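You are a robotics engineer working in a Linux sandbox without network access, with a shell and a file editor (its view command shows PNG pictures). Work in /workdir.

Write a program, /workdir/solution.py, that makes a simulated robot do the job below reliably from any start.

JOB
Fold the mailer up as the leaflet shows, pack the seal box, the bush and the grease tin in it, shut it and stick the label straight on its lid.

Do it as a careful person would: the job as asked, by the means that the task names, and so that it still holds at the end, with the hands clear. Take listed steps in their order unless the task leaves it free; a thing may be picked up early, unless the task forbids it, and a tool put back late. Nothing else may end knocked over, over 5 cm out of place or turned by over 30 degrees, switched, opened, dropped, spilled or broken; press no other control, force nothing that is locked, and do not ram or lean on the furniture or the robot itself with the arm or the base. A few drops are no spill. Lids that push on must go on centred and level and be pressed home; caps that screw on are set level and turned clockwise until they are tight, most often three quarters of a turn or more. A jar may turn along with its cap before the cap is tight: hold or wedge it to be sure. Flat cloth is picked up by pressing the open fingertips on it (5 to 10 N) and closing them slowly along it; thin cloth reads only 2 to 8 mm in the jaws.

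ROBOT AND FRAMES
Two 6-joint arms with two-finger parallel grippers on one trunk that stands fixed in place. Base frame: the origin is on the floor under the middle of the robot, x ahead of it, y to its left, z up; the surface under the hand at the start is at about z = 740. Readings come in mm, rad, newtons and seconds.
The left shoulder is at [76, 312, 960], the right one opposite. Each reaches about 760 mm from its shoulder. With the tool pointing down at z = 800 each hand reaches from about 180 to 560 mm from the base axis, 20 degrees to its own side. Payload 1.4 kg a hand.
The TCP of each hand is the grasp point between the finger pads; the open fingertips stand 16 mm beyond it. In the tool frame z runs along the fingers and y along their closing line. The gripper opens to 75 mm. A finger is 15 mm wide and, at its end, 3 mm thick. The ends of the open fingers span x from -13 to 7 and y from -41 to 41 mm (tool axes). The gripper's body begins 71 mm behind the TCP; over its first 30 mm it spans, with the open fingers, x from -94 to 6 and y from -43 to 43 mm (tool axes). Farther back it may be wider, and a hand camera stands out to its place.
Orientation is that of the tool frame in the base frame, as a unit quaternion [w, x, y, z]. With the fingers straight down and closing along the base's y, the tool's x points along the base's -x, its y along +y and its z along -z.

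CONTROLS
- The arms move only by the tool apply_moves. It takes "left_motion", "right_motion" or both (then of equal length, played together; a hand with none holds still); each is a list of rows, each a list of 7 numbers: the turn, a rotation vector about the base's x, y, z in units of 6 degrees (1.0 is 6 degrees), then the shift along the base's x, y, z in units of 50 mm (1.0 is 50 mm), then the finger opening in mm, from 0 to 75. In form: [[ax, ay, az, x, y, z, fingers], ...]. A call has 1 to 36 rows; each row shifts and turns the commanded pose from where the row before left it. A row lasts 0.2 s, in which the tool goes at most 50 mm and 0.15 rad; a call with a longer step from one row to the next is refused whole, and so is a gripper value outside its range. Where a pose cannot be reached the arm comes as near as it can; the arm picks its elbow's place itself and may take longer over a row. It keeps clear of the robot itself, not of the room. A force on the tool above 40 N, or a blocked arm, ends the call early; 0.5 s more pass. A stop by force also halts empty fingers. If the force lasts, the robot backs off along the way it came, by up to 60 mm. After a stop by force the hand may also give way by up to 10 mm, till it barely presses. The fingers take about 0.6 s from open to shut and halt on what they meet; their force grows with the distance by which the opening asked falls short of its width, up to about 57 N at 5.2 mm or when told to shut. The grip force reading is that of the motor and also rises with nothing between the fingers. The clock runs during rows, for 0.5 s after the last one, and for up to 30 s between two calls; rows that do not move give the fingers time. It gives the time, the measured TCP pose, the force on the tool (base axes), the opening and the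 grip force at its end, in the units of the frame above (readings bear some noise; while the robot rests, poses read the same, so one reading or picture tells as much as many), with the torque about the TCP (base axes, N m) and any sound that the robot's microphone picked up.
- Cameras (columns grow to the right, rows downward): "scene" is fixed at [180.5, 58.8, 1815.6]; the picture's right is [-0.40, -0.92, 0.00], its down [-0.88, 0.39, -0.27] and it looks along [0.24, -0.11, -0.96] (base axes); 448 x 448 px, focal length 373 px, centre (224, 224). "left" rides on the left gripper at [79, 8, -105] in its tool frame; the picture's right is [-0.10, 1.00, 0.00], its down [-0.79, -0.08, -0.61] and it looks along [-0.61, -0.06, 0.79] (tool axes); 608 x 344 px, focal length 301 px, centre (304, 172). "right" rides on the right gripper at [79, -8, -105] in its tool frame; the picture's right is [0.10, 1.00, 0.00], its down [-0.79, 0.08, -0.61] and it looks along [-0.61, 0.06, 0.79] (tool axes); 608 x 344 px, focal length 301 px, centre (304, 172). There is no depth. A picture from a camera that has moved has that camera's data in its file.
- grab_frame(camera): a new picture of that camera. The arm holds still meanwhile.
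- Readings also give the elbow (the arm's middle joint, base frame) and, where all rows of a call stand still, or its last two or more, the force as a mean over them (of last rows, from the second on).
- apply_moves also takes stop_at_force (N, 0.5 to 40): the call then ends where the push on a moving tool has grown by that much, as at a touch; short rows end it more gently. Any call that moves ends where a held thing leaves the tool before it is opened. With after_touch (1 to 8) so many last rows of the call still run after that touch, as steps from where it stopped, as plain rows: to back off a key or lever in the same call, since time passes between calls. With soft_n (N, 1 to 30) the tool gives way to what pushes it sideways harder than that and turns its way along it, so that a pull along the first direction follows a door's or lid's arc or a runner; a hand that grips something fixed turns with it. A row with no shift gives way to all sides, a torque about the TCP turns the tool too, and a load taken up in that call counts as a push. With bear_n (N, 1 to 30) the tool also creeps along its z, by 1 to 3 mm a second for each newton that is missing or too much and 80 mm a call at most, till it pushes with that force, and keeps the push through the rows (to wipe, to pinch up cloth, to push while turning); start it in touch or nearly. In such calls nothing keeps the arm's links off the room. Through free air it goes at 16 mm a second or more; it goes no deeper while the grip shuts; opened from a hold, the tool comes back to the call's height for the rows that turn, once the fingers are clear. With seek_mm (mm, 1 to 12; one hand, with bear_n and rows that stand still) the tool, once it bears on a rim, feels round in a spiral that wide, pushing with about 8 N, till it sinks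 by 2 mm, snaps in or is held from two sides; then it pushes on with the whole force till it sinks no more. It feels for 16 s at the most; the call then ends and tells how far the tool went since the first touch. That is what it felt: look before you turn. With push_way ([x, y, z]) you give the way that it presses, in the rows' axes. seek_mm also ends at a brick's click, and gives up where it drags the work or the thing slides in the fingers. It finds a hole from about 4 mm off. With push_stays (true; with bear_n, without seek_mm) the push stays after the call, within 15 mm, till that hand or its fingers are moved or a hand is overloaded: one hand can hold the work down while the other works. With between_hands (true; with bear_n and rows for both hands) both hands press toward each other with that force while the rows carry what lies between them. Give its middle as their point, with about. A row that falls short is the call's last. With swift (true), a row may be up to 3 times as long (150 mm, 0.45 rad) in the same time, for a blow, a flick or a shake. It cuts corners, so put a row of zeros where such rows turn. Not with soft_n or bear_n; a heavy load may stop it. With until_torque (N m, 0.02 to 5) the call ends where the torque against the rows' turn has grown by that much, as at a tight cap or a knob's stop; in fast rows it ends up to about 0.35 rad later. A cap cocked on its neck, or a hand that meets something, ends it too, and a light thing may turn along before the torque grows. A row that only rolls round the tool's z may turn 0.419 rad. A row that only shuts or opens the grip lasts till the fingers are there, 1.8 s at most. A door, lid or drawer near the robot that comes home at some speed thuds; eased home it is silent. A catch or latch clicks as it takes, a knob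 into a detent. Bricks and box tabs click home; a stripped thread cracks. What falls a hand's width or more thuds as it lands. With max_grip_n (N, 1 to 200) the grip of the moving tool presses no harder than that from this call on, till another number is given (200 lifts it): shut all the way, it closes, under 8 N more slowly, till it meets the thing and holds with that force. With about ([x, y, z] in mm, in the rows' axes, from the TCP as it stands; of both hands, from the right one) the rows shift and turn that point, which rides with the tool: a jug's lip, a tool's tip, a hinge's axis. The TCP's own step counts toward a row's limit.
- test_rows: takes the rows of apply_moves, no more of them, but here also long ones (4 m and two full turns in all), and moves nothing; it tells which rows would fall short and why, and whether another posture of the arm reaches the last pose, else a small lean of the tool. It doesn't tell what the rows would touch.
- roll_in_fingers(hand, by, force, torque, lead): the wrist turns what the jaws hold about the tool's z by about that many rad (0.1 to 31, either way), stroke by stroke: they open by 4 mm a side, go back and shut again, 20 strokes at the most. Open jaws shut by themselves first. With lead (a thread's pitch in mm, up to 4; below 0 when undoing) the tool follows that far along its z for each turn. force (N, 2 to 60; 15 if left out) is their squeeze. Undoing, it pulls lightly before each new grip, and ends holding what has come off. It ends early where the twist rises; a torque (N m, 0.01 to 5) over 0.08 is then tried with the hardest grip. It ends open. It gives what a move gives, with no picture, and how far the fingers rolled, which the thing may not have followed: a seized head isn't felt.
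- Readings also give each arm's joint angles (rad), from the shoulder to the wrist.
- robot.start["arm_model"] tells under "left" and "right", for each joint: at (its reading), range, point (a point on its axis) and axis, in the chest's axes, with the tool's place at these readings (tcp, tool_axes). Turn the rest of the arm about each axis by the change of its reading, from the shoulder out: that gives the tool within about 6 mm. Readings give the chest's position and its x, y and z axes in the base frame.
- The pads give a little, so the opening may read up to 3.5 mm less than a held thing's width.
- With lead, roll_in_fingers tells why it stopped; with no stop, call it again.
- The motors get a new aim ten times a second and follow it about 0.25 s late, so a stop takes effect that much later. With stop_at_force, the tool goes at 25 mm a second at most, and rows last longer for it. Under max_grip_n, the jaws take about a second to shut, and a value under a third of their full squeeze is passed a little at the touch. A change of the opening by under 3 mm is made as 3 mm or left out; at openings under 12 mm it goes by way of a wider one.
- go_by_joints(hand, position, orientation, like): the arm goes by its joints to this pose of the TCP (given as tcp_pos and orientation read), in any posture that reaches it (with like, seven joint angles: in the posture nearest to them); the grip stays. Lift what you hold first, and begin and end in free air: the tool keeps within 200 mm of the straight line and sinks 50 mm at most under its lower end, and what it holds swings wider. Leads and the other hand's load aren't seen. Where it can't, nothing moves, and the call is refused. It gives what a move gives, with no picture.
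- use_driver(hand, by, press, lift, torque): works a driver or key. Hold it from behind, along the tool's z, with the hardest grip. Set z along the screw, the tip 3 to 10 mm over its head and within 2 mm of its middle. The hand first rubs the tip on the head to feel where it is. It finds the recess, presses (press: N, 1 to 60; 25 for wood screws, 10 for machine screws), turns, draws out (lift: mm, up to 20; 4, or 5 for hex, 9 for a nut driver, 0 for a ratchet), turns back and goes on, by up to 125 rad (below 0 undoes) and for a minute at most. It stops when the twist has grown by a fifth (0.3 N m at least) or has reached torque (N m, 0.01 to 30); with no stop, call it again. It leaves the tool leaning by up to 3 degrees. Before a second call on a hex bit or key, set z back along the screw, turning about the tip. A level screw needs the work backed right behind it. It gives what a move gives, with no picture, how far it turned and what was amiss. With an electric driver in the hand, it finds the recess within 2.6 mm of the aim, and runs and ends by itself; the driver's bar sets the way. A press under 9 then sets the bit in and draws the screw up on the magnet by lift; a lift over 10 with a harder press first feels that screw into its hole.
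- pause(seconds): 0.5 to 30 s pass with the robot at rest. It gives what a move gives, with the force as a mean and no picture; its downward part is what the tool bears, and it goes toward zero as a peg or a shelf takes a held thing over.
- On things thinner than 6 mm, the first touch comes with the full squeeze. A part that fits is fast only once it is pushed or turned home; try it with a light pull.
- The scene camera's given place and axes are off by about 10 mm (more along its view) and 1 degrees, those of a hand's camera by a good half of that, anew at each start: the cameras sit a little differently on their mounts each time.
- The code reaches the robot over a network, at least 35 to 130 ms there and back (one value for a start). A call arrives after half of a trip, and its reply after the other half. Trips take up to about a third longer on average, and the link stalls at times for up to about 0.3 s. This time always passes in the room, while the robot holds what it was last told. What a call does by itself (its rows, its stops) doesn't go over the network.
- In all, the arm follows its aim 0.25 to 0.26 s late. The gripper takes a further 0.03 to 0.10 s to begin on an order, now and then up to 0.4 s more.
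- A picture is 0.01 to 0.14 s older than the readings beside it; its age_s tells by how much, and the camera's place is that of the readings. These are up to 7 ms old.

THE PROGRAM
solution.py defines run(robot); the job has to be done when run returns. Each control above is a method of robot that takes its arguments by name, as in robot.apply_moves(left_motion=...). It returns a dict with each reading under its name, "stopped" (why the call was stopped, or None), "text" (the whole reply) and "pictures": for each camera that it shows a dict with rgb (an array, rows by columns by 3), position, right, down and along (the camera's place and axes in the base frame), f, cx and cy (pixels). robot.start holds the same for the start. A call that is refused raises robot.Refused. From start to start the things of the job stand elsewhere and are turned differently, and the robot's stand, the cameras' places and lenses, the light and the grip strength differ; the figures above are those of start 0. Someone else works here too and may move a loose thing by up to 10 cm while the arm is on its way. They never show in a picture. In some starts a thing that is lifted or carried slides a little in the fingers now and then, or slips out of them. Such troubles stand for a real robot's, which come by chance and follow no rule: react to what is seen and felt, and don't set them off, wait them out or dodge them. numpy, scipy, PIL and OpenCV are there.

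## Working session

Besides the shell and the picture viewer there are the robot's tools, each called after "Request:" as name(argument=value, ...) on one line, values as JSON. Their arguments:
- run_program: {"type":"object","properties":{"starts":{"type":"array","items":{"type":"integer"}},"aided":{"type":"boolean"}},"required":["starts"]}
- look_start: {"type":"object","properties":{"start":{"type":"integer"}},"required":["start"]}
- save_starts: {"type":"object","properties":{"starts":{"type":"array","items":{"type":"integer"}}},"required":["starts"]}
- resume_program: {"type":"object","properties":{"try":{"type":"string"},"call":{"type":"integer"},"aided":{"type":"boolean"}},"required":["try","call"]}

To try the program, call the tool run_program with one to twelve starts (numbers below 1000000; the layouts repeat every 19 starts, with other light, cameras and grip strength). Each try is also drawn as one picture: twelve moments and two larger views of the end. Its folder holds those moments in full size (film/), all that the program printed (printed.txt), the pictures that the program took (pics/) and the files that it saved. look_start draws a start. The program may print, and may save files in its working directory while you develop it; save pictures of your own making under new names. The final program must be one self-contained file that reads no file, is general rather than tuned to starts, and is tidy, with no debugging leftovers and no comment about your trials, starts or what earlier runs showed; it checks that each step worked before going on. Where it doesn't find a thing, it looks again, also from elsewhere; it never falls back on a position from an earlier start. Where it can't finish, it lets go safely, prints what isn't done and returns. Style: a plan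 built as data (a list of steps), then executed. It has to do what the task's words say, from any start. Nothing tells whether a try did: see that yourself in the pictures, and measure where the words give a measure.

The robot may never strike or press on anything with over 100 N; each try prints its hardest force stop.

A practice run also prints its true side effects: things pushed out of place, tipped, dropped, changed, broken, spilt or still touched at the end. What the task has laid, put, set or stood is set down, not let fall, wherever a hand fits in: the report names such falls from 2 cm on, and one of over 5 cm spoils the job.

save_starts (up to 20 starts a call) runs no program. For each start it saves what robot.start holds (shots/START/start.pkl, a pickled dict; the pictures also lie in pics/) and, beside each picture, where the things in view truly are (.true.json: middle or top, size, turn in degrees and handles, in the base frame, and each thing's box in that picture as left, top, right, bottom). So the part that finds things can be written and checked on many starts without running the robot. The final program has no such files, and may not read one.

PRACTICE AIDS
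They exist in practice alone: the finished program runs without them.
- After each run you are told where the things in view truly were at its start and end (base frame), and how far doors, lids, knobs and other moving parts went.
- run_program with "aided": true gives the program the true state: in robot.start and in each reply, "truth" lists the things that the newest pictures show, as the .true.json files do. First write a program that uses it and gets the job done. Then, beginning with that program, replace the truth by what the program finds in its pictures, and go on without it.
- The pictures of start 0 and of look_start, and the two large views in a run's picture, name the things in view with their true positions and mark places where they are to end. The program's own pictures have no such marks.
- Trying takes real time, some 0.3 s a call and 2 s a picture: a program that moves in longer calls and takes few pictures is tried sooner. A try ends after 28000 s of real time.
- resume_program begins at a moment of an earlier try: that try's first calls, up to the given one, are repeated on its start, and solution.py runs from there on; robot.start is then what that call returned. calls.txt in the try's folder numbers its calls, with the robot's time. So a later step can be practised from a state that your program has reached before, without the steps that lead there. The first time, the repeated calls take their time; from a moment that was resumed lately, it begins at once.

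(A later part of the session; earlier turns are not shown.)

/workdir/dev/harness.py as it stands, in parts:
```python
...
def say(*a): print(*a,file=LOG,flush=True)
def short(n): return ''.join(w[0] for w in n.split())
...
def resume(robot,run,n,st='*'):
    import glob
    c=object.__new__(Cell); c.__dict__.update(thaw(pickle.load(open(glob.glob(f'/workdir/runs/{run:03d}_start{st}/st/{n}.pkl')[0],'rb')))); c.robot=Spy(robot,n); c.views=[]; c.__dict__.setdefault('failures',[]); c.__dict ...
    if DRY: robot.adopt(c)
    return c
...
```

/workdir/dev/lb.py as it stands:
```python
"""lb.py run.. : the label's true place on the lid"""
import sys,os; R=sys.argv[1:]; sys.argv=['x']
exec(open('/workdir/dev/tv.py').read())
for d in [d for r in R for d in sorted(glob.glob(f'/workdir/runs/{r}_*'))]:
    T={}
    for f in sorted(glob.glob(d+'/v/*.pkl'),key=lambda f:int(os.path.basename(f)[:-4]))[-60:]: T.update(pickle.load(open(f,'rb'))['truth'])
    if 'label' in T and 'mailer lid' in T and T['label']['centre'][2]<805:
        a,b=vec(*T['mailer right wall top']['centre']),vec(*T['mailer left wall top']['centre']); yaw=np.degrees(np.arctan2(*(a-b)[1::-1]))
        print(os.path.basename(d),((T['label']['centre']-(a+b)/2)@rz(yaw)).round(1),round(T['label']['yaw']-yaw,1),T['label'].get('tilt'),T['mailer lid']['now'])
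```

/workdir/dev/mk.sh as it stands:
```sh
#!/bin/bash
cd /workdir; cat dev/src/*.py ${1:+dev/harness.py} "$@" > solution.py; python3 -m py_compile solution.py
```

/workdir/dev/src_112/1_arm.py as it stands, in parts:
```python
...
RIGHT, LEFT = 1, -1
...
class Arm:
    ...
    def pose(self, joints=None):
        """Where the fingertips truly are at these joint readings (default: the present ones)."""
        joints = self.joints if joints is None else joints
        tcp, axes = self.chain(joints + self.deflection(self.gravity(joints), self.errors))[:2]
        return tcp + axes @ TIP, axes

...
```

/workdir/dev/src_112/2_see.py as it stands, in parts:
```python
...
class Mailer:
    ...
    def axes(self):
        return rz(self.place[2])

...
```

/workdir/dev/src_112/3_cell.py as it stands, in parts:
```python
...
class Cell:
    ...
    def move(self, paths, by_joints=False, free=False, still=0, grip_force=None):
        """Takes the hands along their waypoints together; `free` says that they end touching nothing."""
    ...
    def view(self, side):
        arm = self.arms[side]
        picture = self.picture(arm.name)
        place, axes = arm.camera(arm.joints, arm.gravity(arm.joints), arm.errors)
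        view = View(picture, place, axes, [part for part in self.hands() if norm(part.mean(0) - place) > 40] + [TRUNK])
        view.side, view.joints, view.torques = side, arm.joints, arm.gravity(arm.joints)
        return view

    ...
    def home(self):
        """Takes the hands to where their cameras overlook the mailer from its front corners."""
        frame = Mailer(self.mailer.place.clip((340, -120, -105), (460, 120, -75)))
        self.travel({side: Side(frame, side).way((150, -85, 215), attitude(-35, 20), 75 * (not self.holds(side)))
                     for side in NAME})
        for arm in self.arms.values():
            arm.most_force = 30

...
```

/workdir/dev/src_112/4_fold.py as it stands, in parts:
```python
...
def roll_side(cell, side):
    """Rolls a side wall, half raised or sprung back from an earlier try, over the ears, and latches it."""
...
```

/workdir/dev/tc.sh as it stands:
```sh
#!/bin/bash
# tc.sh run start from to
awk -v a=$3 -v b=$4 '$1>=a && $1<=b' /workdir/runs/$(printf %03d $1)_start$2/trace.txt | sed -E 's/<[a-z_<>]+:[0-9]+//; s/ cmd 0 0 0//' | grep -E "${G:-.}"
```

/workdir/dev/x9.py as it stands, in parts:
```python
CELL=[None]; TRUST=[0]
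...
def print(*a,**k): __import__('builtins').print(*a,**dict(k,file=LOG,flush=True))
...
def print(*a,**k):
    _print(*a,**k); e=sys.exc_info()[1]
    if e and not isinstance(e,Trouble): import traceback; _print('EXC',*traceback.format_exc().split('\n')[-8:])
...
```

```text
truly, at the start (base frame, mm): mailer middle [260.0, 97.0, 741.0], turned -83.0 degrees; seal box middle [537.0, 339.0, 748.0], turned -95.0 degrees; mailer inside top [264.0, 97.0, 743.0], turned -83.0 degrees; bush middle [351.0, 343.0, 749.0], turned 130.0 degrees; grease tin middle [421.0, 273.0, 749.0], turned -163.0 degrees; label middle [384.0, -376.0, 815.0], turned -127.0 degrees; mailer right outer wall middle [274.0, -23.0, 741.0], turned to -0.0 degrees (shut 90.0, open 0.0); mailer right wall top middle [278.0, -55.0, 741.0], turned to 0.0 degrees (shut 90.0, open 0.0); mailer right inner wall middle [282.0, -87.0, 741.0], turned to 0.0 degrees (shut 90.0, open 0.0); mailer left back ear middle [327.0, 217.0, 741.0], turned to 0.0 degrees (shut 90.0, open 0.0); mailer right front ear middle [192.0, -24.0, 741.0], turned to -0.0 degrees (shut 90.0, open 0.0); mailer right back ear middle [355.0, -3.0, 741.0], turned to 0.0 degrees (shut 90.0, open 0.0); mailer left lid wing middle [412.0, 218.0, 741.0], turned to 0.0 degrees (shut 90.0, open 0.0); mailer left inner wall middle [237.0, 281.0, 741.0], turned to 0.0 degrees (shut 90.0, open 0.0); mailer left wall top middle [241.0, 249.0, 741.0], turned to 0.0 degrees (shut 90.0, open 0.0); mailer left outer wall middle [245.0, 216.0, 741.0], turned to -0.0 degrees (shut 90.0, open 0.0)
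truly, at the end (base frame, mm): label middle [451.0, 63.0, 800.0], turned -79.0 degrees; label feeder middle [414.0, -399.0, 777.0], turned -127.0 degrees; mailer left wall top middle [430.0, 169.0, 801.0], turned to 80.4 degrees (shut 90.0, open 0.0); mailer left outer wall middle [429.0, 173.0, 771.0], turned to 89.6 degrees (shut 90.0, open 0.0); mailer left inner wall middle [431.0, 166.0, 773.0], turned to 98.8 degrees (shut 90.0, open 0.0); mailer left lid wing middle [433.0, 160.0, 777.0], turned to 93.7 degrees (shut 90.0, open 0.0); mailer lid middle [447.0, 83.0, 798.0], turned to 91.5 degrees (shut 90.0, open 0.0); mailer front wall middle [393.0, 73.0, 771.0], turned to 89.4 degrees (shut 90.0, open 0.0); mailer tuck flap middle [396.0, 73.0, 770.0], turned to 88.1 degrees (shut 90.0, open 0.0); mailer back wall middle [499.0, 93.0, 771.0], turned to 91.0 degrees (shut 90.0, open 0.0); mailer right wall top middle [463.0, -3.0, 801.0], turned to 81.9 degrees (shut 90.0, open 0.0); mailer right inner wall middle [462.0, 1.0, 772.0], turned to 97.3 degrees (shut 90.0, open 0.0); mailer right outer wall middle [464.0, -6.0, 771.0], turned to 89.6 degrees (shut 90.0, open 0.0)
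truly, parts that move: mailer right outer wall turns from 90 (shut) to 0 (open) degrees: -0 at the start, -0 to 90.7 on the way, 89.6 at the end; mailer right wall top turns from 90 (shut) to 0 (open) degrees: 0 at the start, -0.2 to 96.2 on the way, 81.9 at the end; mailer right inner wall turns from 90 (shut) to 0 (open) degrees: 0 at the start, 0 to 107.2 on the way, 97.3 at the end; mailer left back ear turns from 90 (shut) to 0 (open) degrees: 0 at the start, -5 to 172 on the way, 89.5 at the end; mailer right front ear turns from 90 (shut) to 0 (open) degrees: -0 at the start, -0 to 165.8 on the way, 89.7 at the end; mailer right back ear turns from 90 (shut) to 0 (open) degrees: 0 at the start, -5 to 169 on the way, 89.5 at the end; mailer left lid wing turns from 90 (shut) to 0 (open) degrees: 0 at the start, -1.6 to 159.9 on the way, 93.7 at the end; mailer left inner wall turns from 90 (shut) to 0 (open) degrees: 0 at the start, 0 to 111 on the way, 98.8 at the end

start 111: the program ran to its end; ended at 1596 s after 811 calls; force stops 1, the hardest at 40 N; side effects: none; picture: runs/112_start111/film.png
truly, at the start (base frame, mm): mailer middle [354.0, -152.0, 741.0], turned -96.0 degrees; seal box middle [394.0, 276.0, 748.0], turned -49.0 degrees; mailer inside top [358.0, -152.0, 743.0], turned -96.0 degrees; bush middle [493.0, 115.0, 749.0], turned 159.0 degrees; grease tin middle [631.0, 136.0, 749.0], turned 51.0 degrees; label middle [343.0, -451.0, 815.0], turned -109.0 degrees; mailer front wall middle [271.0, -143.0, 741.0], turned to 0.0 degrees (shut 90.0, open 0.0); mailer right front ear middle [260.0, -254.0, 741.0], turned to -0.0 degrees (shut 90.0, open 0.0); mailer right outer wall middle [341.0, -272.0, 741.0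], turned to -0.0 degrees (shut 90.0, open 0.0); mailer left front ear middle [284.0, -33.0, 741.0], turned to -0.0 degrees (shut 90.0, open 0.0); mailer back wall middle [437.0, -161.0, 741.0], turned to -0.0 degrees (shut 90.0, open 0.0); mailer left outer wall middle [366.0, -32.0, 741.0], turned to -0.0 degrees (shut 90.0, open 0.0); mailer right wall top middle [338.0, -304.0, 741.0], turned to 0.0 degrees (shut 90.0, open 0.0); mailer right back ear middle [424.0, -271.0, 741.0], turned to 0.0 degrees (shut 90.0, open 0.0); mailer left wall top middle [370.0, 1.0, 741.0], turned to 0.0 degrees (shut 90.0, open 0.0); mailer right inner wall middle [334.0, -337.0, 741.0], turned to 0.0 degrees (shut 90.0, open 0.0)
truly, at the end (base frame, mm): mailer middle [436.0, 19.0, 741.0], turned -76.0 degrees; label middle [437.0, 0.0, 800.0], turned -77.0 degrees; label feeder middle [379.0, -464.0, 777.0], turned -109.0 degrees; mailer left wall top middle [415.0, 104.0, 801.0], turned to 82.8 degrees (shut 90.0, open 0.0); mailer left outer wall middle [414.0, 107.0, 771.0], turned to 89.6 degrees (shut 90.0, open 0.0); mailer left inner wall middle [416.0, 100.0, 772.0], turned to 96.4 degrees (shut 90.0, open 0.0); mailer left lid wing middle [418.0, 95.0, 777.0], turned to 91.7 degrees (shut 90.0, open 0.0); mailer right wall top middle [456.0, -67.0, 801.0], turned to 82.8 degrees (shut 90.0, open 0.0); mailer right outer wall middle [457.0, -70.0, 771.0], turned to 89.6 degrees (shut 90.0, open 0.0); mailer right inner wall middle [455.0, -63.0, 772.0], turned to 96.4 degrees (shut 90.0, open 0.0); mailer right lid wing middle [455.0, -58.0, 777.0], turned to 90.9 degrees (shut 90.0, open 0.0); mailer lid middle [436.0, 19.0, 798.0], turned to 91.5 degrees (shut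 90.0, open 0.0); mailer front wall middle [383.0, 6.0, 771.0], turned to 89.4 degrees (shut 90.0, open 0.0); mailer tuck flap middle [386.0, 6.0, 770.0], turned to 88.1 degrees (shut 90.0, open 0.0); mailer back wall middle [487.0, 31.0, 771.0], turned to 91.0 degrees (shut 90.0, open 0.0)
truly, parts that move: mailer front wall turns from 90 (shut) to 0 (open) degrees: 0 at the start, 0 to 126 on the way, 89.4 at the end; mailer right front ear turns from 90 (shut) to 0 (open) degrees: -0 at the start, -0 to 166.4 on the way, 89.7 at the end; mailer right outer wall turns from 90 (shut) to 0 (open) degrees: -0 at the start, -0 to 90.5 on the way, 89.6 at the end; mailer left front ear turns from 90 (shut) to 0 (open) degrees: -0 at the start, -0 to 165.1 on the way, 89.5 at the end; mailer back wall turns from 90 (shut) to 0 (open) degrees: -0 at the start, -0 to 137.6 on the way, 91 at the end; mailer left outer wall turns from 90 (shut) to 0 (open) degrees: -0 at the start, -0 to 90.6 on the way, 89.6 at the end; mailer right wall top turns from 90 (shut) to 0 (open) degrees: 0 at the start, -0.2 to 97.9 on the way, 82.8 at the end; mailer right back ear turns from 90 (shut) to 0 (open) degrees: 0 at the start, -4.4 to 172 on the way, 89.8 at the end

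start 112: the program ran to its end; ended at 1591 s after 817 calls; force stops 0; side effects: none; picture: runs/112_start112/film.png
truly, at the start (base frame, mm): mailer middle [281.0, -40.0, 741.0], turned -58.0 degrees; seal box middle [272.0, 205.0, 748.0], turned -20.0 degrees; mailer inside top [285.0, -38.0, 743.0], turned -58.0 degrees; bush middle [360.0, 298.0, 749.0], turned 92.0 degrees; grease tin middle [419.0, 224.0, 749.0], turned 143.0 degrees; label middle [431.0, -315.0, 815.0], turned -60.0 degrees; mailer right outer wall middle [346.0, -142.0, 741.0], turned to -0.0 degrees (shut 90.0, open 0.0); mailer right wall top middle [363.0, -169.0, 741.0], turned to 0.0 degrees (shut 90.0, open 0.0); mailer right front ear middle [271.0, -178.0, 741.0], turned to -0.0 degrees (shut 90.0, open 0.0); mailer right back ear middle [410.0, -90.0, 741.0], turned to 0.0 degrees (shut 90.0, open 0.0); mailer right inner wall middle [380.0, -197.0, 741.0], turned to 0.0 degrees (shut 90.0, open 0.0); mailer front wall middle [211.0, -84.0, 741.0], turned to 0.0 degrees (shut 90.0, open 0.0); mailer back wall middle [352.0, 5.0, 741.0], turned to -0.0 degrees (shut 90.0, open 0.0); mailer left back ear middle [291.0, 98.0, 741.0], turned to 0.0 degrees (shut 90.0, open 0.0); mailer left lid wing middle [368.0, 134.0, 741.0], turned to 0.0 degrees (shut 90.0, open 0.0); mailer right lid wing middle [476.0, -37.0, 741.0], turned to 0.0 degrees (shut 90.0, open 0.0)
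truly, at the end (base frame, mm): label middle [456.0, 66.0, 800.0], turned -74.0 degrees; label feeder middle [464.0, -296.0, 777.0], turned -60.0 degrees; mailer left wall top middle [432.0, 176.0, 801.0], turned to 83.3 degrees (shut 90.0, open 0.0); mailer left outer wall middle [431.0, 179.0, 771.0], turned to 89.6 degrees (shut 90.0, open 0.0); mailer left inner wall middle [433.0, 172.0, 772.0], turned to 95.9 degrees (shut 90.0, open 0.0); mailer left lid wing middle [435.0, 167.0, 777.0], turned to 93.7 degrees (shut 90.0, open 0.0); mailer lid middle [456.0, 91.0, 798.0], turned to 91.5 degrees (shut 90.0, open 0.0); mailer front wall middle [403.0, 77.0, 771.0], turned to 89.4 degrees (shut 90.0, open 0.0); mailer tuck flap middle [406.0, 78.0, 770.0], turned to 88.0 degrees (shut 90.0, open 0.0); mailer back wall middle [507.0, 105.0, 771.0], turned to 91.0 degrees (shut 90.0, open 0.0); mailer right wall top middle [478.0, 7.0, 801.0], turned to 82.4 degrees (shut 90.0, open 0.0); mailer right outer wall middle [479.0, 3.0, 771.0], turned to 89.6 degrees (shut 90.0, open 0.0); mailer right lid wing middle [477.0, 15.0, 777.0], turned to 91.6 degrees (shut 90.0, open 0.0)
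truly, parts that move: mailer right outer wall turns from 90 (shut) to 0 (open) degrees: -0 at the start, -0 to 91.7 on the way, 89.6 at the end; mailer right wall top turns from 90 (shut) to 0 (open) degrees: 0 at the start, -0.3 to 98.1 on the way, 82.4 at the end; mailer right front ear turns from 90 (shut) to 0 (open) degrees: -0 at the start, -0 to 159 on the way, 89.5 at the end; mailer right back ear turns from 90 (shut) to 0 (open) degrees: 0 at the start, -6.3 to 171.4 on the way, 89.5 at the end; mailer right inner wall turns from 90 (shut) to 0 (open) degrees: 0 at the start, 0 to 107.1 on the way, 96.8 at the end; mailer front wall turns from 90 (shut) to 0 (open) degrees: 0 at the start, 0 to 111.1 on the way, 89.4 at the end; mailer back wall turns from 90 (shut) to 0 (open) degrees: -0 at the start, -0 to 138.8 on the way, 91 at the end; mailer left back ear turns from 90 (shut) to 0 (open) degrees: 0 at the start, -9.5 to 167.1 on the way, 89.5 at the end
```

```bash
cd /workdir; V='^=.*ok|ready|^off| go \(|aim|aside|click|raised in|detour|watch| slide | at \[(?!.*BAD)|lid fit|label fit|held thing left|tight . look home 0' W=170 dev/lg.py 112 94 95 96 97 98 99 100 101 108 111 112 | cut -c1-170; W=170 V='detour|held thing' dev/lg.py 112 102:340:730;  python3 dev/lb.py 112
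```

```text
#### 94 
=178 t=385 bend front wall up FAILED
=555 t=1081 pack grease tin FAILED
#### 95 
=194 t=411 bend front wall up FAILED
!! 539 [stopped in row 1 (left hand): force on tool passed its limit at 40 N
pack bush: stopped in row 1 (left hand): force on tool passed its limit at 40 N
=553 t=1107 pack bush FAILED
#### 96 
=149 t=325 bend front wall up FAILED
=177 t=390 bend front wall further FAILED
!! 520 [heard: thud]
#### 97 

#### 98 
=215 t=436 bend front wall further FAILED
=454 t=900 roll right inner wall in FAILED
727 at [451 85 -77] err [-1 0 0] sh 0.88 l=/-11 tf=68/77 BAD
shut lid: finger has slipped off tuck flap
=761 t=1478 shut lid FAILED
#### 99 
=122 t=260 bend front wall up FAILED
=150 t=322 bend front wall further FAILED
=494 t=956 pack bush FAILED
#### 100 
shut lid: finger has slipped off tuck flap
=652 t=1265 shut lid FAILED
#### 101 
=184 t=383 bend front wall up FAILED
=215 t=438 bend front wall up FAILED
=243 t=500 bend front wall further FAILED
570 tight l pack put_in 4 9 2
#### 108 
=224 t=470 bend front wall further FAILED
744 at [446 83 -79] err [-1 0 0] sh 0.88 fw=89/89 bw=91/91 l=92/85 tf=88/101 BAD
#### 111 
=195 t=404 bend front wall up FAILED
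=209 t=437 bend front wall up FAILED
!! 216 [stopped in row 2 (left hand): force on tool passed its limit at 40 N
shut lid: finger has slipped off tuck flap
=705 t=1366 shut lid FAILED
#### 112 
lay label on lid: label is not in fingers
=737 t=1403 lay label on lid FAILED
lay label on lid: label is not in fingers
=766 t=1464 lay label on lid FAILED
#### 102 
351 at [409 79 -107] err [0 -1 -1] sh 0.95
351 slide [418 80 -107] [414 80 -108]
364 at [404 78 -108] err [0 -1 -1] sh 0.95
365 go (1,) [11]
388 at [406 78 -108] err [0 0 -1] sh 0.94 fw=/75 rlw=0/1 row=49/49 rwt=8/8 riw=1/1
=388 t=792 raise right outer wall ok
389 go (1,) [21]
aim l [1 -1 -1] 0.1
396 watch fw=83.7/82.7 bw=86.2/85.1 w 75 35 [1 -1 0]
399 watch fw=87.9/76.0 bw=88.2/86.8 w 75 30 [1 0 0]
402 watch fw=92.6/75.5 bw=86.6/85.5 w 75 27 [-2 1 0]
405 watch fw=92.6/75.3 bw=80.9/80.4 w 75 20 [0 0 0]
408 watch fw=92.6/75.5 bw=80.8/79.9 w 75 12 [0 1 0]
453 at [404 72 -107] err [0 0 -1] sh 0.9 fw=/74 bw=/81 rfe=86/87 rbe=88/92 rlw=0/0 row=52/52 rwt=43/42 riw=70/71
=453 t=906 roll right inner wall in FAILED
454 go (1,) [18]
aim l [1 -1 -1] 0.0
461 watch fw=84.4/83.9 bw=82.6/83.8 w 75 37 [-1 -1 0]
464 watch fw=88.7/88.1 bw=85.6/85.3 w 75 30 [0 -1 0]
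497 at [400 67 -106] err [0 -1 -1] sh 0.91 fw=/74 bw=/81 rfe=86/86 rbe=89/99 rlw=-1/-1 row=52/52 rwt=44/42 riw=70/72 lbe=88/89
=497 t=1002 roll right inner wall in FAILED
497 slide [409 68 -106] [414 110 -102]
510 at [410 101 -103] err [0 0 0] sh 0.91
511 go (1,) [24]
aim l [1 -1 -1] 0.0
518 watch fw=84.9/84.3 bw=84.5/85.5 w 75 35 [0 -1 0]
521 watch fw=87.8/87.7 bw=85.9/86.8 w 75 31 [0 -1 0]
555 at [403 90 -102] err [1 0 -1] sh 0.94 fw=/74 bw=/81 rfe=86/87 rbe=88/101 rlw=-1/-1 row=52/50 rwt=44/42 riw=70/74 lfe=84/84
=555 t=1129 roll right inner wall in FAILED
555 slide [412 92 -102] [414 140 -102]
568 at [411 131 -102] err [1 0 -1] sh 0.9
569 go (1,) [28]
aim l [1 1 -1] 0.1
576 watch fw=83.8/83.0 bw=81.4/84.3 w 75 38 [0 -1 0]
579 watch fw=89.1/88.9 bw=84.3/85.8 w 75 30 [0 -1 0]
582 watch fw=88.0/88.0 bw=85.4/86.9 w 75 30 [0 -1 0]
614 at [412 132 -102] err [0 -1 -1] sh 0.9 fw=/88 bw=/82 rfe=90/90 rbe=90/90 rlw=-1/-1 row=90/90 rwt=73/82 riw=106/98 lfe=92/90
=614 t=1248 roll right inner wall in FAILED
615 go (1,) [28]
aim l [0 -3 -2] 0.2
622 watch fw=87.0/86.9 bw=86.9/85.5 w 75 35 [0 -2 0]
655 at [408 125 -101] err [1 0 -1] sh 0.9 fw=/74 bw=/81 rfe=86/89 rbe=88/95 rlw=-1/0 row=52/52 rwt=44/42 riw=70/72 lbe=99/99
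=655 t=1336 roll right inner wall in FAILED
655 slide [417 127 -101] [402 155 -96]
668 at [398 147 -96] err [2 0 -1] sh 0.91
669 go (1,) [26]
aim l [1 -1 -2] 0.3
676 watch fw=85.8/84.4 bw=83.0/86.0 w 75 36 [-1 -1 -1]
679 watch fw=89.2/88.7 bw=83.8/85.4 w 75 32 [-1 0 0]
682 watch fw=88.1/87.8 bw=85.1/86.8 w 75 32 [-2 0 0]
720 at [394 132 -97] err [1 0 0] sh 0.92 fw=/74 bw=/81 rfe=86/87 rbe=88/93 rlw=-1/-1 row=52/50 rwt=44/42 riw=70/74 lfe=77/77 lbe=80/80
=720 t=1464 roll right inner wall in FAILED
Stopped: 6 tries to roll right inner wall in have failed
112_start100 [18.2  5.6 -1. ] 2.2 3 91.5
112_start101 [21.2 -3.5 -1. ] 0.1 3 91.5
112_start108 [20.5  0.7 -1. ] 0.1 3 91.5
112_start111 [18.3 -2.9 -1. ] -0.5 3 91.5
112_start112 [24.9 -5.7 -1. ] 0.8 3 91.5
112_start94 [23.7  3.2  0. ] 0.1 2 90.9
112_start95 [15.9  7.3 -1. ] 0.9 3 91.5
112_start96 [22.  -0.6 -1. ] 3.5 3 91.5
112_start97 [12.6  0.7 -1. ] 3.9 3 91.5
112_start98 [19.5 -0.5 -1. ] 1.2 3 91.5
112_start99 [21.1  1.8 -1. ] 0.8 3 91.5
```

```bash
cd /workdir; dev/tc.sh 112 102 519 548 | cut -c1-110 | awk '!/ l at/ || NR<4 || /latch_side:(6|9) /'; echo; dev/tc.sh 112 102 582 608 | grep -v " l at"| cut -c1-110
```

```text
519 press_ears:32 L at -71 -2 49 err 2 -2 -5 cmd 0 0 -18 F 0 -1 -18 w 31 g 0
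522 clear_wing:5 R at 179 22 133 err 1 0 2 F 2 -1 0 w 0 g 42
522 clear_wing:5 l at -71 -2 49 err 2 -2 -5 cmd 0 0 -18 F 0 1 -18 w 31 g 0
523 roll_side:13 R at 73 -4 30 err -3 2 3 cmd -2 0 -2 F -2 1 -2 w 31 g 1
524 latch_side:6 R at 82 -8 8 err 4 -2 -6 F 1 0 2 w 28 g 0
524 latch_side:6 l at -70 -2 49 err 2 -2 -5 cmd 0 0 -18 F -1 0 -18 w 31 g 0
525 latch_side:9 R at 85 -6 12 err -2 0 -2 F 2 0 -1 w 9 g 41
525 latch_side:9 l at -70 -2 49 err 2 -2 -5 cmd 0 0 -18 F -1 -2 -16 w 31 g 0
526 latch_side:18 R at 80 -6 32 err -3 0 -2 F 1 -1 1 w 18 g 0
527 latch_side:19 R at 85 -8 6 err -2 -2 -8 F 0 1 1 w 10 g 6
528 latch_side:18 R at 80 -7 33 err -3 -1 -1 F 1 0 0 w 19 g 0
529 latch_side:19 R at 84 -7 11 err -3 -1 -3 F 3 -1 2 w 10 g 3
530 latch_side:18 R at 80 -6 32 err -3 0 -2 F 1 0 2 w 18 g 0
531 latch_side:19 R at 86 -5 29 err -1 1 15 F 0 0 0 w 9 g 9
533 press_anew:11 R at 85 -5 27 err -2 1 13 F -1 1 -6 w 9 g 9
533 press_anew:11 L at -73 -3 49 err 0 -2 -6 cmd 0 0 -18 F -1 2 -19 w 31 g 0
534 latch_side:18 R at 81 -5 29 err -2 1 -5 F 1 -1 1 w 18 g 0
535 latch_side:19 R at 85 -4 11 err -2 2 -3 F -1 1 1 w 9 g 4
536 latch_side:18 R at 83 -6 31 err 0 0 -3 F 1 -2 1 w 18 g 0
537 latch_side:19 R at 85 -9 7 err -2 -3 -7 F -2 0 2 w 10 g 4
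538 latch_side:18 R at 81 -7 29 err -2 -1 -5 F 1 -1 1 w 18 g 1
539 latch_side:19 R at 86 -5 18 err -1 1 4 F -2 2 -2 w 9 g 6
540 latch_side:18 R at 84 -7 32 err 1 -1 -2 F 0 0 0 w 18 g 0
541 latch_side:19 R at 86 -11 6 err -1 -5 -8 F 0 1 -1 w 10 g 0
542 latch_side:18 R at 80 -9 29 err -3 -3 -5 F -1 1 0 w 19 g 1
543 latch_side:19 R at 84 -11 6 err -3 -5 -8 F 0 -1 1 w 8 g 51
545 press_anew:11 R at 90 -9 9 err 3 -3 -5 F 2 -1 3 w 8 g 51
545 press_anew:11 L at -73 -2 48 err 0 -2 -6 cmd 0 0 -18 F 1 1 -20 w 32 g 0
546 latch_side:24 R at 89 -6 29 err -9 0 -1 F 3 -2 1 w 75 g 1
547 let_go:1 L at -74 0 108 err -2 1 -7 F -1 2 1 w 32 g 0
548 let_go:1 R at 99 -8 103 err 1 -2 -2 F -1 0 1 w 74 g 0

583 clear_wing:5 R at 178 21 132 err 0 -1 1 F 1 -2 0 w 0 g 42
584 roll_side:13 R at 75 -6 30 err -1 0 3 cmd -2 0 -2 F 2 -1 -2 w 29 g 3
585 latch_side:6 R at 81 -7 7 err 3 -1 -7 F 1 1 0 w 28 g 0
586 latch_side:9 R at 85 -6 9 err -2 0 -5 F 2 0 0 w 8 g 42
587 latch_side:18 R at 80 -7 30 err -3 -1 -4 F 0 -1 1 w 18 g 0
588 latch_side:19 R at 85 -5 25 err -2 1 11 F 1 2 -5 w 9 g 7
589 latch_side:18 R at 80 -5 30 err -3 1 -4 F 2 -1 1 w 18 g 1
590 latch_side:19 R at 85 -5 13 err -2 1 -1 F 1 -1 2 w 9 g 3
591 latch_side:18 R at 83 -7 34 err 0 -1 0 F -3 0 1 w 18 g 0
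592 latch_side:19 R at 85 -9 7 err -2 -3 -7 F -1 1 1 w 10 g 1
593 latch_side:18 R at 81 -8 31 err -2 -2 -3 F 1 0 2 w 19 g 1
594 latch_side:19 R at 85 -9 7 err -2 -3 -7 F 4 -1 0 w 10 g 1
595 latch_side:18 R at 80 -8 29 err -3 -2 -5 F 2 0 1 w 18 g 0
596 latch_side:19 R at 84 -7 12 err -3 -1 -2 F 0 0 1 w 9 g 4
598 press_anew:11 R at 86 -6 12 err -1 0 -2 F 1 -1 2 w 9 g 3
598 press_anew:11 L at -74 -3 48 err 1 -3 -6 cmd 0 0 -18 F -1 -2 -19 w 30 g 0
599 latch_side:18 R at 85 -7 33 err 2 -1 -1 F 1 0 -1 w 18 g 0
600 latch_side:19 R at 86 -5 13 err -1 1 -1 F 1 2 0 w 9 g 4
601 latch_side:18 R at 85 -4 33 err 2 2 -1 F 2 0 1 w 18 g 0
602 latch_side:19 R at 86 -8 8 err -1 -2 -6 F -1 1 1 w 10 g 1
603 latch_side:18 R at 85 -5 33 err 2 1 -1 F 1 0 1 w 18 g 0
604 latch_side:19 R at 86 -6 7 err -1 0 -7 F 1 1 2 w 9 g 3
605 latch_side:24 R at 98 -7 28 err 0 -1 -2 F 1 0 0 w 75 g 0
606 let_go:1 L at -73 -1 109 err 1 -1 -5 F -2 3 0 w 31 g 0
607 let_go:1 R at 98 -7 103 err 0 -1 -2 F -2 1 1 w 75 g 0
608 travel:11 R at 163 -81 215 err 0 1 0 F 1 0 0 w 75 g 0
608 travel:11 L at -139 -83 209 err -2 -1 -6 F 0 -2 0 w 74 g 0
```

```bash
cd /workdir; cat > tmp/lat.py <<'E'
import sys,glob,re
for r in sys.argv[1:]:
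  for d in sorted(glob.glob(f'/workdir/runs/{r}_start*')):
    clicks={int(m[1]):l.count('click') for l in open(d+'/log.txt') if 'click' in l for m in [re.search(r'!! (\d+)',l)] if m}
    W={int(l.split()[0]):l.split()[2:4] for l in open(d+'/log.txt') if ' watch fw' in l}
    out=[]; cur=None; lastn=0
    try: T=open(d+'/trace.txt')
    except: continue
    for l in T:
        p=l.split(); n=int(p[0])
        if not p[1].startswith('latch_side') or p[2] in 'rl': continue
        if n-lastn>8: 
            w=[W[k] for k in W if n-22<k<n]; out.append(f' | {p[2]}'+(' '.join(x[3:].split('/')[0] for x in w[-1]) if w else '')+':')
        lastn=n
        out.append('.'+'C'*clicks.get(n,0))
    print(d[14:],''.join(out))
E
python3 tmp/lat.py 107 111 112
```

```text
107_start57  | R88.0 86.3:....CC. | L:....CC.
107_start59  | R88.8 86.7:....CC. | L:.....CC.
107_start60 
107_start62  | R85.7 86.6:....CC. | L:....CC.
107_start63  | R86.0 84.8:....CC. | L:....CC.
107_start64  | R88.8 85.8:....CC.. | L:....CC.
107_start65  | R87.2 88.1:......CC. | L:....CC.
107_start68  | R87.8 83.8:........CC.. | L:....CC.
107_start69  | R88.1 84.3:....CC. | L:....CC.
107_start70  | R85.5 86.8:....CC. | L:.....CC.
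107_start75  | R88.5 87.4:....CC. | L:....CC.
107_start77  | R87.2 85.7:....CC. | L:....CC.
111_start60  | R87.5 86.1:....CC. | L:....CC.
111_start64  | R87.8 87.0:......CC. | L:....CC..
111_start65  | R84.4 85.0:......CC.. | L:....CC.
111_start69  | R86.2 83.5:.......CC.. | L:....CC.
111_start78  | R87.1 85.1:....CC. | L:....CC.
111_start82  | R85.9 83.1:....CC.. | L:....CC.
111_start86  | R86.1 83.3:........CC. | L:....CC.
111_start87  | R86.7 86.0:.......CC. | L:....CC.
111_start90  | R87.6 87.7:....CC. | L:....CC.
111_start91  | R87.9 85.0:.....CC. | L:....CC.
111_start92  | R85.7 86.3:.....CC. | L:...................... | L:................... | L:................... | L:................... | L:................... | L:...................
111_start93  | R87.0 84.4:.....CC. | L:................... | L:................... | L:................... | L:................... | L:................... | L:...................
112_start100  | R86.0 86.0:....CC. | L:....CC.
112_start101  | R87.1 85.2:....CC.. | L:....CC.
112_start102  | R92.6 80.8:................... | R88.7 85.6:.................... | R87.8 85.9:................... | R88.0 85.4:................... | R87.0 86.9:................... | R88.1 85.1:.....................
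112_start108  | R87.5 85.3:....CC. | L:.....CC.
112_start111  | R86.6 88.2:....CC. | L:......
112_start112  | R87.6 87.0:....CC. | L:....CC.
112_start94  | R86.6 87.1:....CC.. | L:....CC.
112_start95  | R88.0 86.9:......CC. | L:....CC..
112_start96  | R86.6 85.7:....CC. | L:....CC.
112_start97  | R88.3 87.9:....CC. | L:....CC.
112_start98  | R88.8 89.1:.................... | R87.8 83.8:....CC. | L:.....CC.
112_start99  | R87.3 87.5:......CC. | L:....CC.
```

```bash
cd /workdir; cat > dev/x10.py <<'E'
def peek2(c,s,tag):
    c.view(s); T=dict(c.robot.fresh); c.view(-s); T.update(c.robot.fresh); a=c.arms[s]
    say(c.robot.n,tag,(c.mailer.axes.T@(a.pose()[0]-c.mailer.origin)).round().astype(int),'w',round(a.width,2),'g',round(c.robot.last[a.name+'_grasp_force'],1),'F',(-c.mailer.axes.T@a.force).round().astype(int),*[f"{short(k)}={T['mailer '+k]['now']:.1f}" for k in ('right outer wall','right wall top','right inner wall','front wall','back wall') if 'mailer '+k in T],'CLICK'*c.clicked)
def latch_side(cell, side, frame):
    arm, way = cell.arms[side], partial(astride, frame)
    cell.move({side: [way(14, 28, 5), way(14, 28)]})
    cell.move({side: [way(14, 0)]}, still=5, grip_force=45); peek2(cell,side,'squeeze')
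    for grip,push in (9.3,8),(9.0,8),(9.0,14),(8.8,16),(8.6,20),(8.4,22),(8.1,22),(7.8,22):
        if cell.clicked: break
        cell.move({side: [way(14, 18)] * 3 + [way(34, 18)]}, grip_force=200); peek2(cell,side,'  open')
        cell.move({side: [way(34, grip)] * 5}); peek2(cell,side,f'  grip {grip}')
        cell.move({side: [way(16, grip, push, 4)] * 2}); peek2(cell,side,f'  push {push}')
        cell.move({side: [way(14, grip)]})
    cell.move({side: [way(14, 22)]}, still=2, grip_force=200)
@guard
def run(robot):
    c=resume(robot,112,568,102); CELL[0]=c
    c.home(); roll_side(c,RIGHT)
E
ls runs/112_start102/st | sort -n | tr '\n' ' '; sed -i 's/112,568,102/112,497,102/' dev/x10.py; dev/mk.sh dev/x9.py dev/x10.py
```

```text
49.pkl 63.pkl 94.pkl 112.pkl 143.pkl 157.pkl 215.pkl 249.pkl 283.pkl 304.pkl 338.pkl 388.pkl 453.pkl 497.pkl 555.pkl 614.pkl 655.pkl 720.pkl 
```

Request:
resume_program(try="runs/112_start102", call=497, aided=true)

```text
start 102: the program ran to its end; ended at 1097 s after 85 calls; force stops 0; side effects: none; picture: runs/113_start102/film.png
truly, at the start (base frame, mm): mailer middle [326.0, 69.0, 741.0], turned -79.0 degrees; seal box middle [505.0, 410.0, 748.0], turned -81.0 degrees; mailer inside top [329.0, 70.0, 743.0], turned -79.0 degrees; bush middle [534.0, 494.0, 749.0], turned 18.0 degrees; grease tin middle [247.0, 401.0, 749.0], turned -107.0 degrees; label middle [462.0, -152.0, 815.0], turned -78.0 degrees; mailer front wall middle [244.0, 52.0, 741.0], turned to 0.0 degrees (shut 90.0, open 0.0); mailer right front ear middle [267.0, -56.0, 741.0], turned to -0.0 degrees (shut 90.0, open 0.0); mailer right outer wall middle [350.0, -49.0, 741.0], turned to -0.0 degrees (shut 90.0, open 0.0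); mailer left front ear middle [223.0, 161.0, 741.0], turned to -0.0 degrees (shut 90.0, open 0.0); mailer right wall top middle [356.0, -81.0, 741.0], turned to 0.0 degrees (shut 90.0, open 0.0); mailer back wall middle [408.0, 86.0, 741.0], turned to -0.0 degrees (shut 90.0, open 0.0); mailer left outer wall middle [302.0, 187.0, 741.0], turned to -0.0 degrees (shut 90.0, open 0.0); mailer right back ear middle [428.0, -24.0, 741.0], turned to 0.0 degrees (shut 90.0, open 0.0); mailer right inner wall middle [363.0, -113.0, 741.0], turned to 0.0 degrees (shut 90.0, open 0.0); mailer left wall top middle [295.0, 219.0, 741.0], turned to 0.0 degrees (shut 90.0, open 0.0)
truly, at the end (base frame, mm): mailer middle [398.0, 67.0, 741.0], turned -106.0 degrees; seal box middle [505.0, 410.0, 748.0], turned -81.0 degrees; mailer inside top [402.0, 65.0, 743.0], turned -106.0 degrees; bush middle [534.0, 494.0, 749.0], turned 18.0 degrees; grease tin middle [314.0, 496.0, 749.0], turned -122.0 degrees; label middle [462.0, -152.0, 815.0], turned -78.0 degrees; mailer right wall top middle [374.0, -18.0, 801.0], turned to 79.1 degrees (shut 90.0, open 0.0); mailer left lid wing middle [480.0, 148.0, 854.0], turned to 10.9 degrees (shut 90.0, open 0.0); mailer right inner wall middle [375.0, -14.0, 773.0], turned to 100.1 degrees (shut 90.0, open 0.0); mailer right outer wall middle [373.0, -21.0, 771.0], turned to 89.6 degrees (shut 90.0, open 0.0); mailer right lid wing middle [427.0, -47.0, 853.0], turned to -1.2 degrees (shut 90.0, open 0.0); mailer right front ear middle [344.0, -9.0, 770.0], turned to 89.5 degrees (shut 90.0, open 0.0); mailer left back ear middle [452.0, 138.0, 771.0], turned to 99.3 degrees (shut 90.0, open 0.0); mailer left front ear middle [394.0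, 159.0, 770.0], turned to 89.1 degrees (shut 90.0, open 0.0); mailer lid middle [455.0, 50.0, 853.0], turned to -0.8 degrees (shut 90.0, open 0.0); mailer front wall middle [346.0, 82.0, 771.0], turned to 89.4 degrees (shut 90.0, open 0.0)
truly, parts that move: mailer front wall turns from 90 (shut) to 0 (open) degrees: 0 at the start, 0 to 125.8 on the way, 89.4 at the end; mailer right front ear turns from 90 (shut) to 0 (open) degrees: -0 at the start, -0 to 163.4 on the way, 89.5 at the end; mailer right outer wall turns from 90 (shut) to 0 (open) degrees: -0 at the start, -0 to 90.5 on the way, 89.6 at the end; mailer left front ear turns from 90 (shut) to 0 (open) degrees: -0 at the start, -0 to 165.8 on the way, 89.1 at the end; mailer right wall top turns from 90 (shut) to 0 (open) degrees: 0 at the start, -0.3 to 80.4 on the way, 79.1 at the end; mailer back wall turns from 90 (shut) to 0 (open) degrees: -0 at the start, -0 to 138.5 on the way, 87.6 at the end; mailer left outer wall turns from 90 (shut) to 0 (open) degrees: -0 at the start, -0 to 1.2 on the way, 0.8 at the end; mailer right back ear turns from 90 (shut) to 0 (open) degrees: 0 at the start, -5.7 to 172 on the way, 88.6 at the end
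```

```bash
cd /workdir; cat runs/113_start102/log.txt | cut -c1-200 | head -80; cat dev/x10.py
```

```text
   aim l [ 1.  -1.9 -0.9] -0.1
   505 watch fw=84.3/83.6 bw=86.1/87.4 w 75 35 [-0.5 -0.6 -0.2]
   508 watch fw=86.2/85.5 bw=84.4/85.9 w 75 35 [-0.3 -0.7 -0.2]
514 squeeze [84 -7 12] w 8.7 g 42.6 F [2 0 0] row=90.0 rwt=67.7 riw=112.3 fw=86.3 
517   open [81 -6 32] w 17.9 g 0.9 F [0 0 2] row=89.1 rwt=62.2 riw=104.8 fw=86.5 
520   grip 9.3 [85 -6 30] w 9.1 g 4.3 F [3 0 1] row=90.0 rwt=68.2 riw=111.7 fw=86.4 
523   push 8 [85 -6 15] w 9.1 g 4.7 F [ 1  0 -7] row=89.8 rwt=74.2 riw=106.0 fw=86.5 
527   open [85 -7 32] w 18.2 g 0.1 F [0 0 0] row=89.7 rwt=73.3 riw=105.7 fw=86.5 
530   grip 9.0 [85 -5 32] w 9.1 g 3.2 F [2 0 0] row=89.8 rwt=73.1 riw=107.1 fw=86.5 
533   push 8 [85 -7 11] w 9.5 g 4.7 F [ 2  0 -7] row=89.8 rwt=74.6 riw=105.6 fw=86.6 
537   open [83 -6 32] w 18.2 g 0.0 F [ 1 -1  1] row=89.7 rwt=73.7 riw=105.3 fw=86.6 
540   grip 9.0 [85 -5 33] w 9.5 g 4.2 F [1 0 0] row=89.8 rwt=73.5 riw=106.7 fw=86.6 
543   push 14 [ 86 -10   3] w 9.5 g 5.4 F [  2   1 -12] row=89.8 rwt=75.7 riw=104.5 fw=86.6 
547   open [83 -8 33] w 18.6 g 0.0 F [-1  1  0] row=89.7 rwt=73.7 riw=105.4 fw=86.6 
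  !! 548 ['stopped in row 4 (right hand): the held thing left the tool; the commanded pose is now the measured one']
553   grip 8.8 [86 -7 33] w 8.7 g 56.9 F [0 0 2] row=89.8 rwt=73.3 riw=106.9 fw=88.9 
556   push 16 [ 91 -11  25] w 8.4 g 57.0 F [ -1   3 -28] row=89.9 rwt=73.4 riw=106.8 fw=88.4 
560   open [84 -6 33] w 18.6 g 0.0 F [-1  1  1] row=89.8 rwt=71.5 riw=107.5 fw=88.5 
  !! 561 ['stopped in row 5 (right hand): the held thing left the tool; the commanded pose is now the measured one']
565   grip 8.6 [86 -6 34] w 8.4 g 57.2 F [1 0 2] row=90.0 rwt=68.9 riw=111.1 fw=89.1 
568   push 20 [ 91 -11  24] w 8.4 g 57.5 F [ -2   3 -33] row=90.0 rwt=68.8 riw=111.2 fw=89.2 
572   open [82 -5 32] w 17.9 g 1.3 F [ 1 -1  2] row=89.0 rwt=63.1 riw=103.6 fw=89.2 
575   grip 8.4 [86 -4 31] w 9.1 g 7.9 F [ 1 -1  0] row=90.1 rwt=67.5 riw=112.4 fw=89.2 
  !! 576 ['heard: click, click']
578   push 22 [ 91 -11   1] w 9.1 g 8.7 F [  2   1 -22] row=89.7 rwt=80.4 riw=100.0 fw=89.5 CLICK
def peek2(c,s,tag):
    c.view(s); T=dict(c.robot.fresh); c.view(-s); T.update(c.robot.fresh); a=c.arms[s]
    say(c.robot.n,tag,(c.mailer.axes.T@(a.pose()[0]-c.mailer.origin)).round().astype(int),'w',round(a.width,2),'g',round(c.robot.last[a.name+'_grasp_force'],1),'F',(-c.mailer.axes.T@a.force).round().astype(int),*[f"{short(k)}={T['mailer '+k]['now']:.1f}" for k in ('right outer wall','right wall top','right inner wall','front wall','back wall') if 'mailer '+k in T],'CLICK'*c.clicked)
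def latch_side(cell, side, frame):
    arm, way = cell.arms[side], partial(astride, frame)
    cell.move({side: [way(14, 28, 5), way(14, 28)]})
    cell.move({side: [way(14, 0)]}, still=5, grip_force=45); peek2(cell,side,'squeeze')
    for grip,push in (9.3,8),(9.0,8),(9.0,14),(8.8,16),(8.6,20),(8.4,22),(8.1,22),(7.8,22):
        if cell.clicked: break
        cell.move({side: [way(14, 18)] * 3 + [way(34, 18)]}, grip_force=200); peek2(cell,side,'  open')
        cell.move({side: [way(34, grip)] * 5}); peek2(cell,side,f'  grip {grip}')
        cell.move({side: [way(16, grip, push, 4)] * 2}); peek2(cell,side,f'  push {push}')
        cell.move({side: [way(14, grip)]})
    cell.move({side: [way(14, 22)]}, still=2, grip_force=200)
@guard
def run(robot):
    c=resume(robot,112,497,102); CELL[0]=c
    c.home(); roll_side(c,RIGHT)
```

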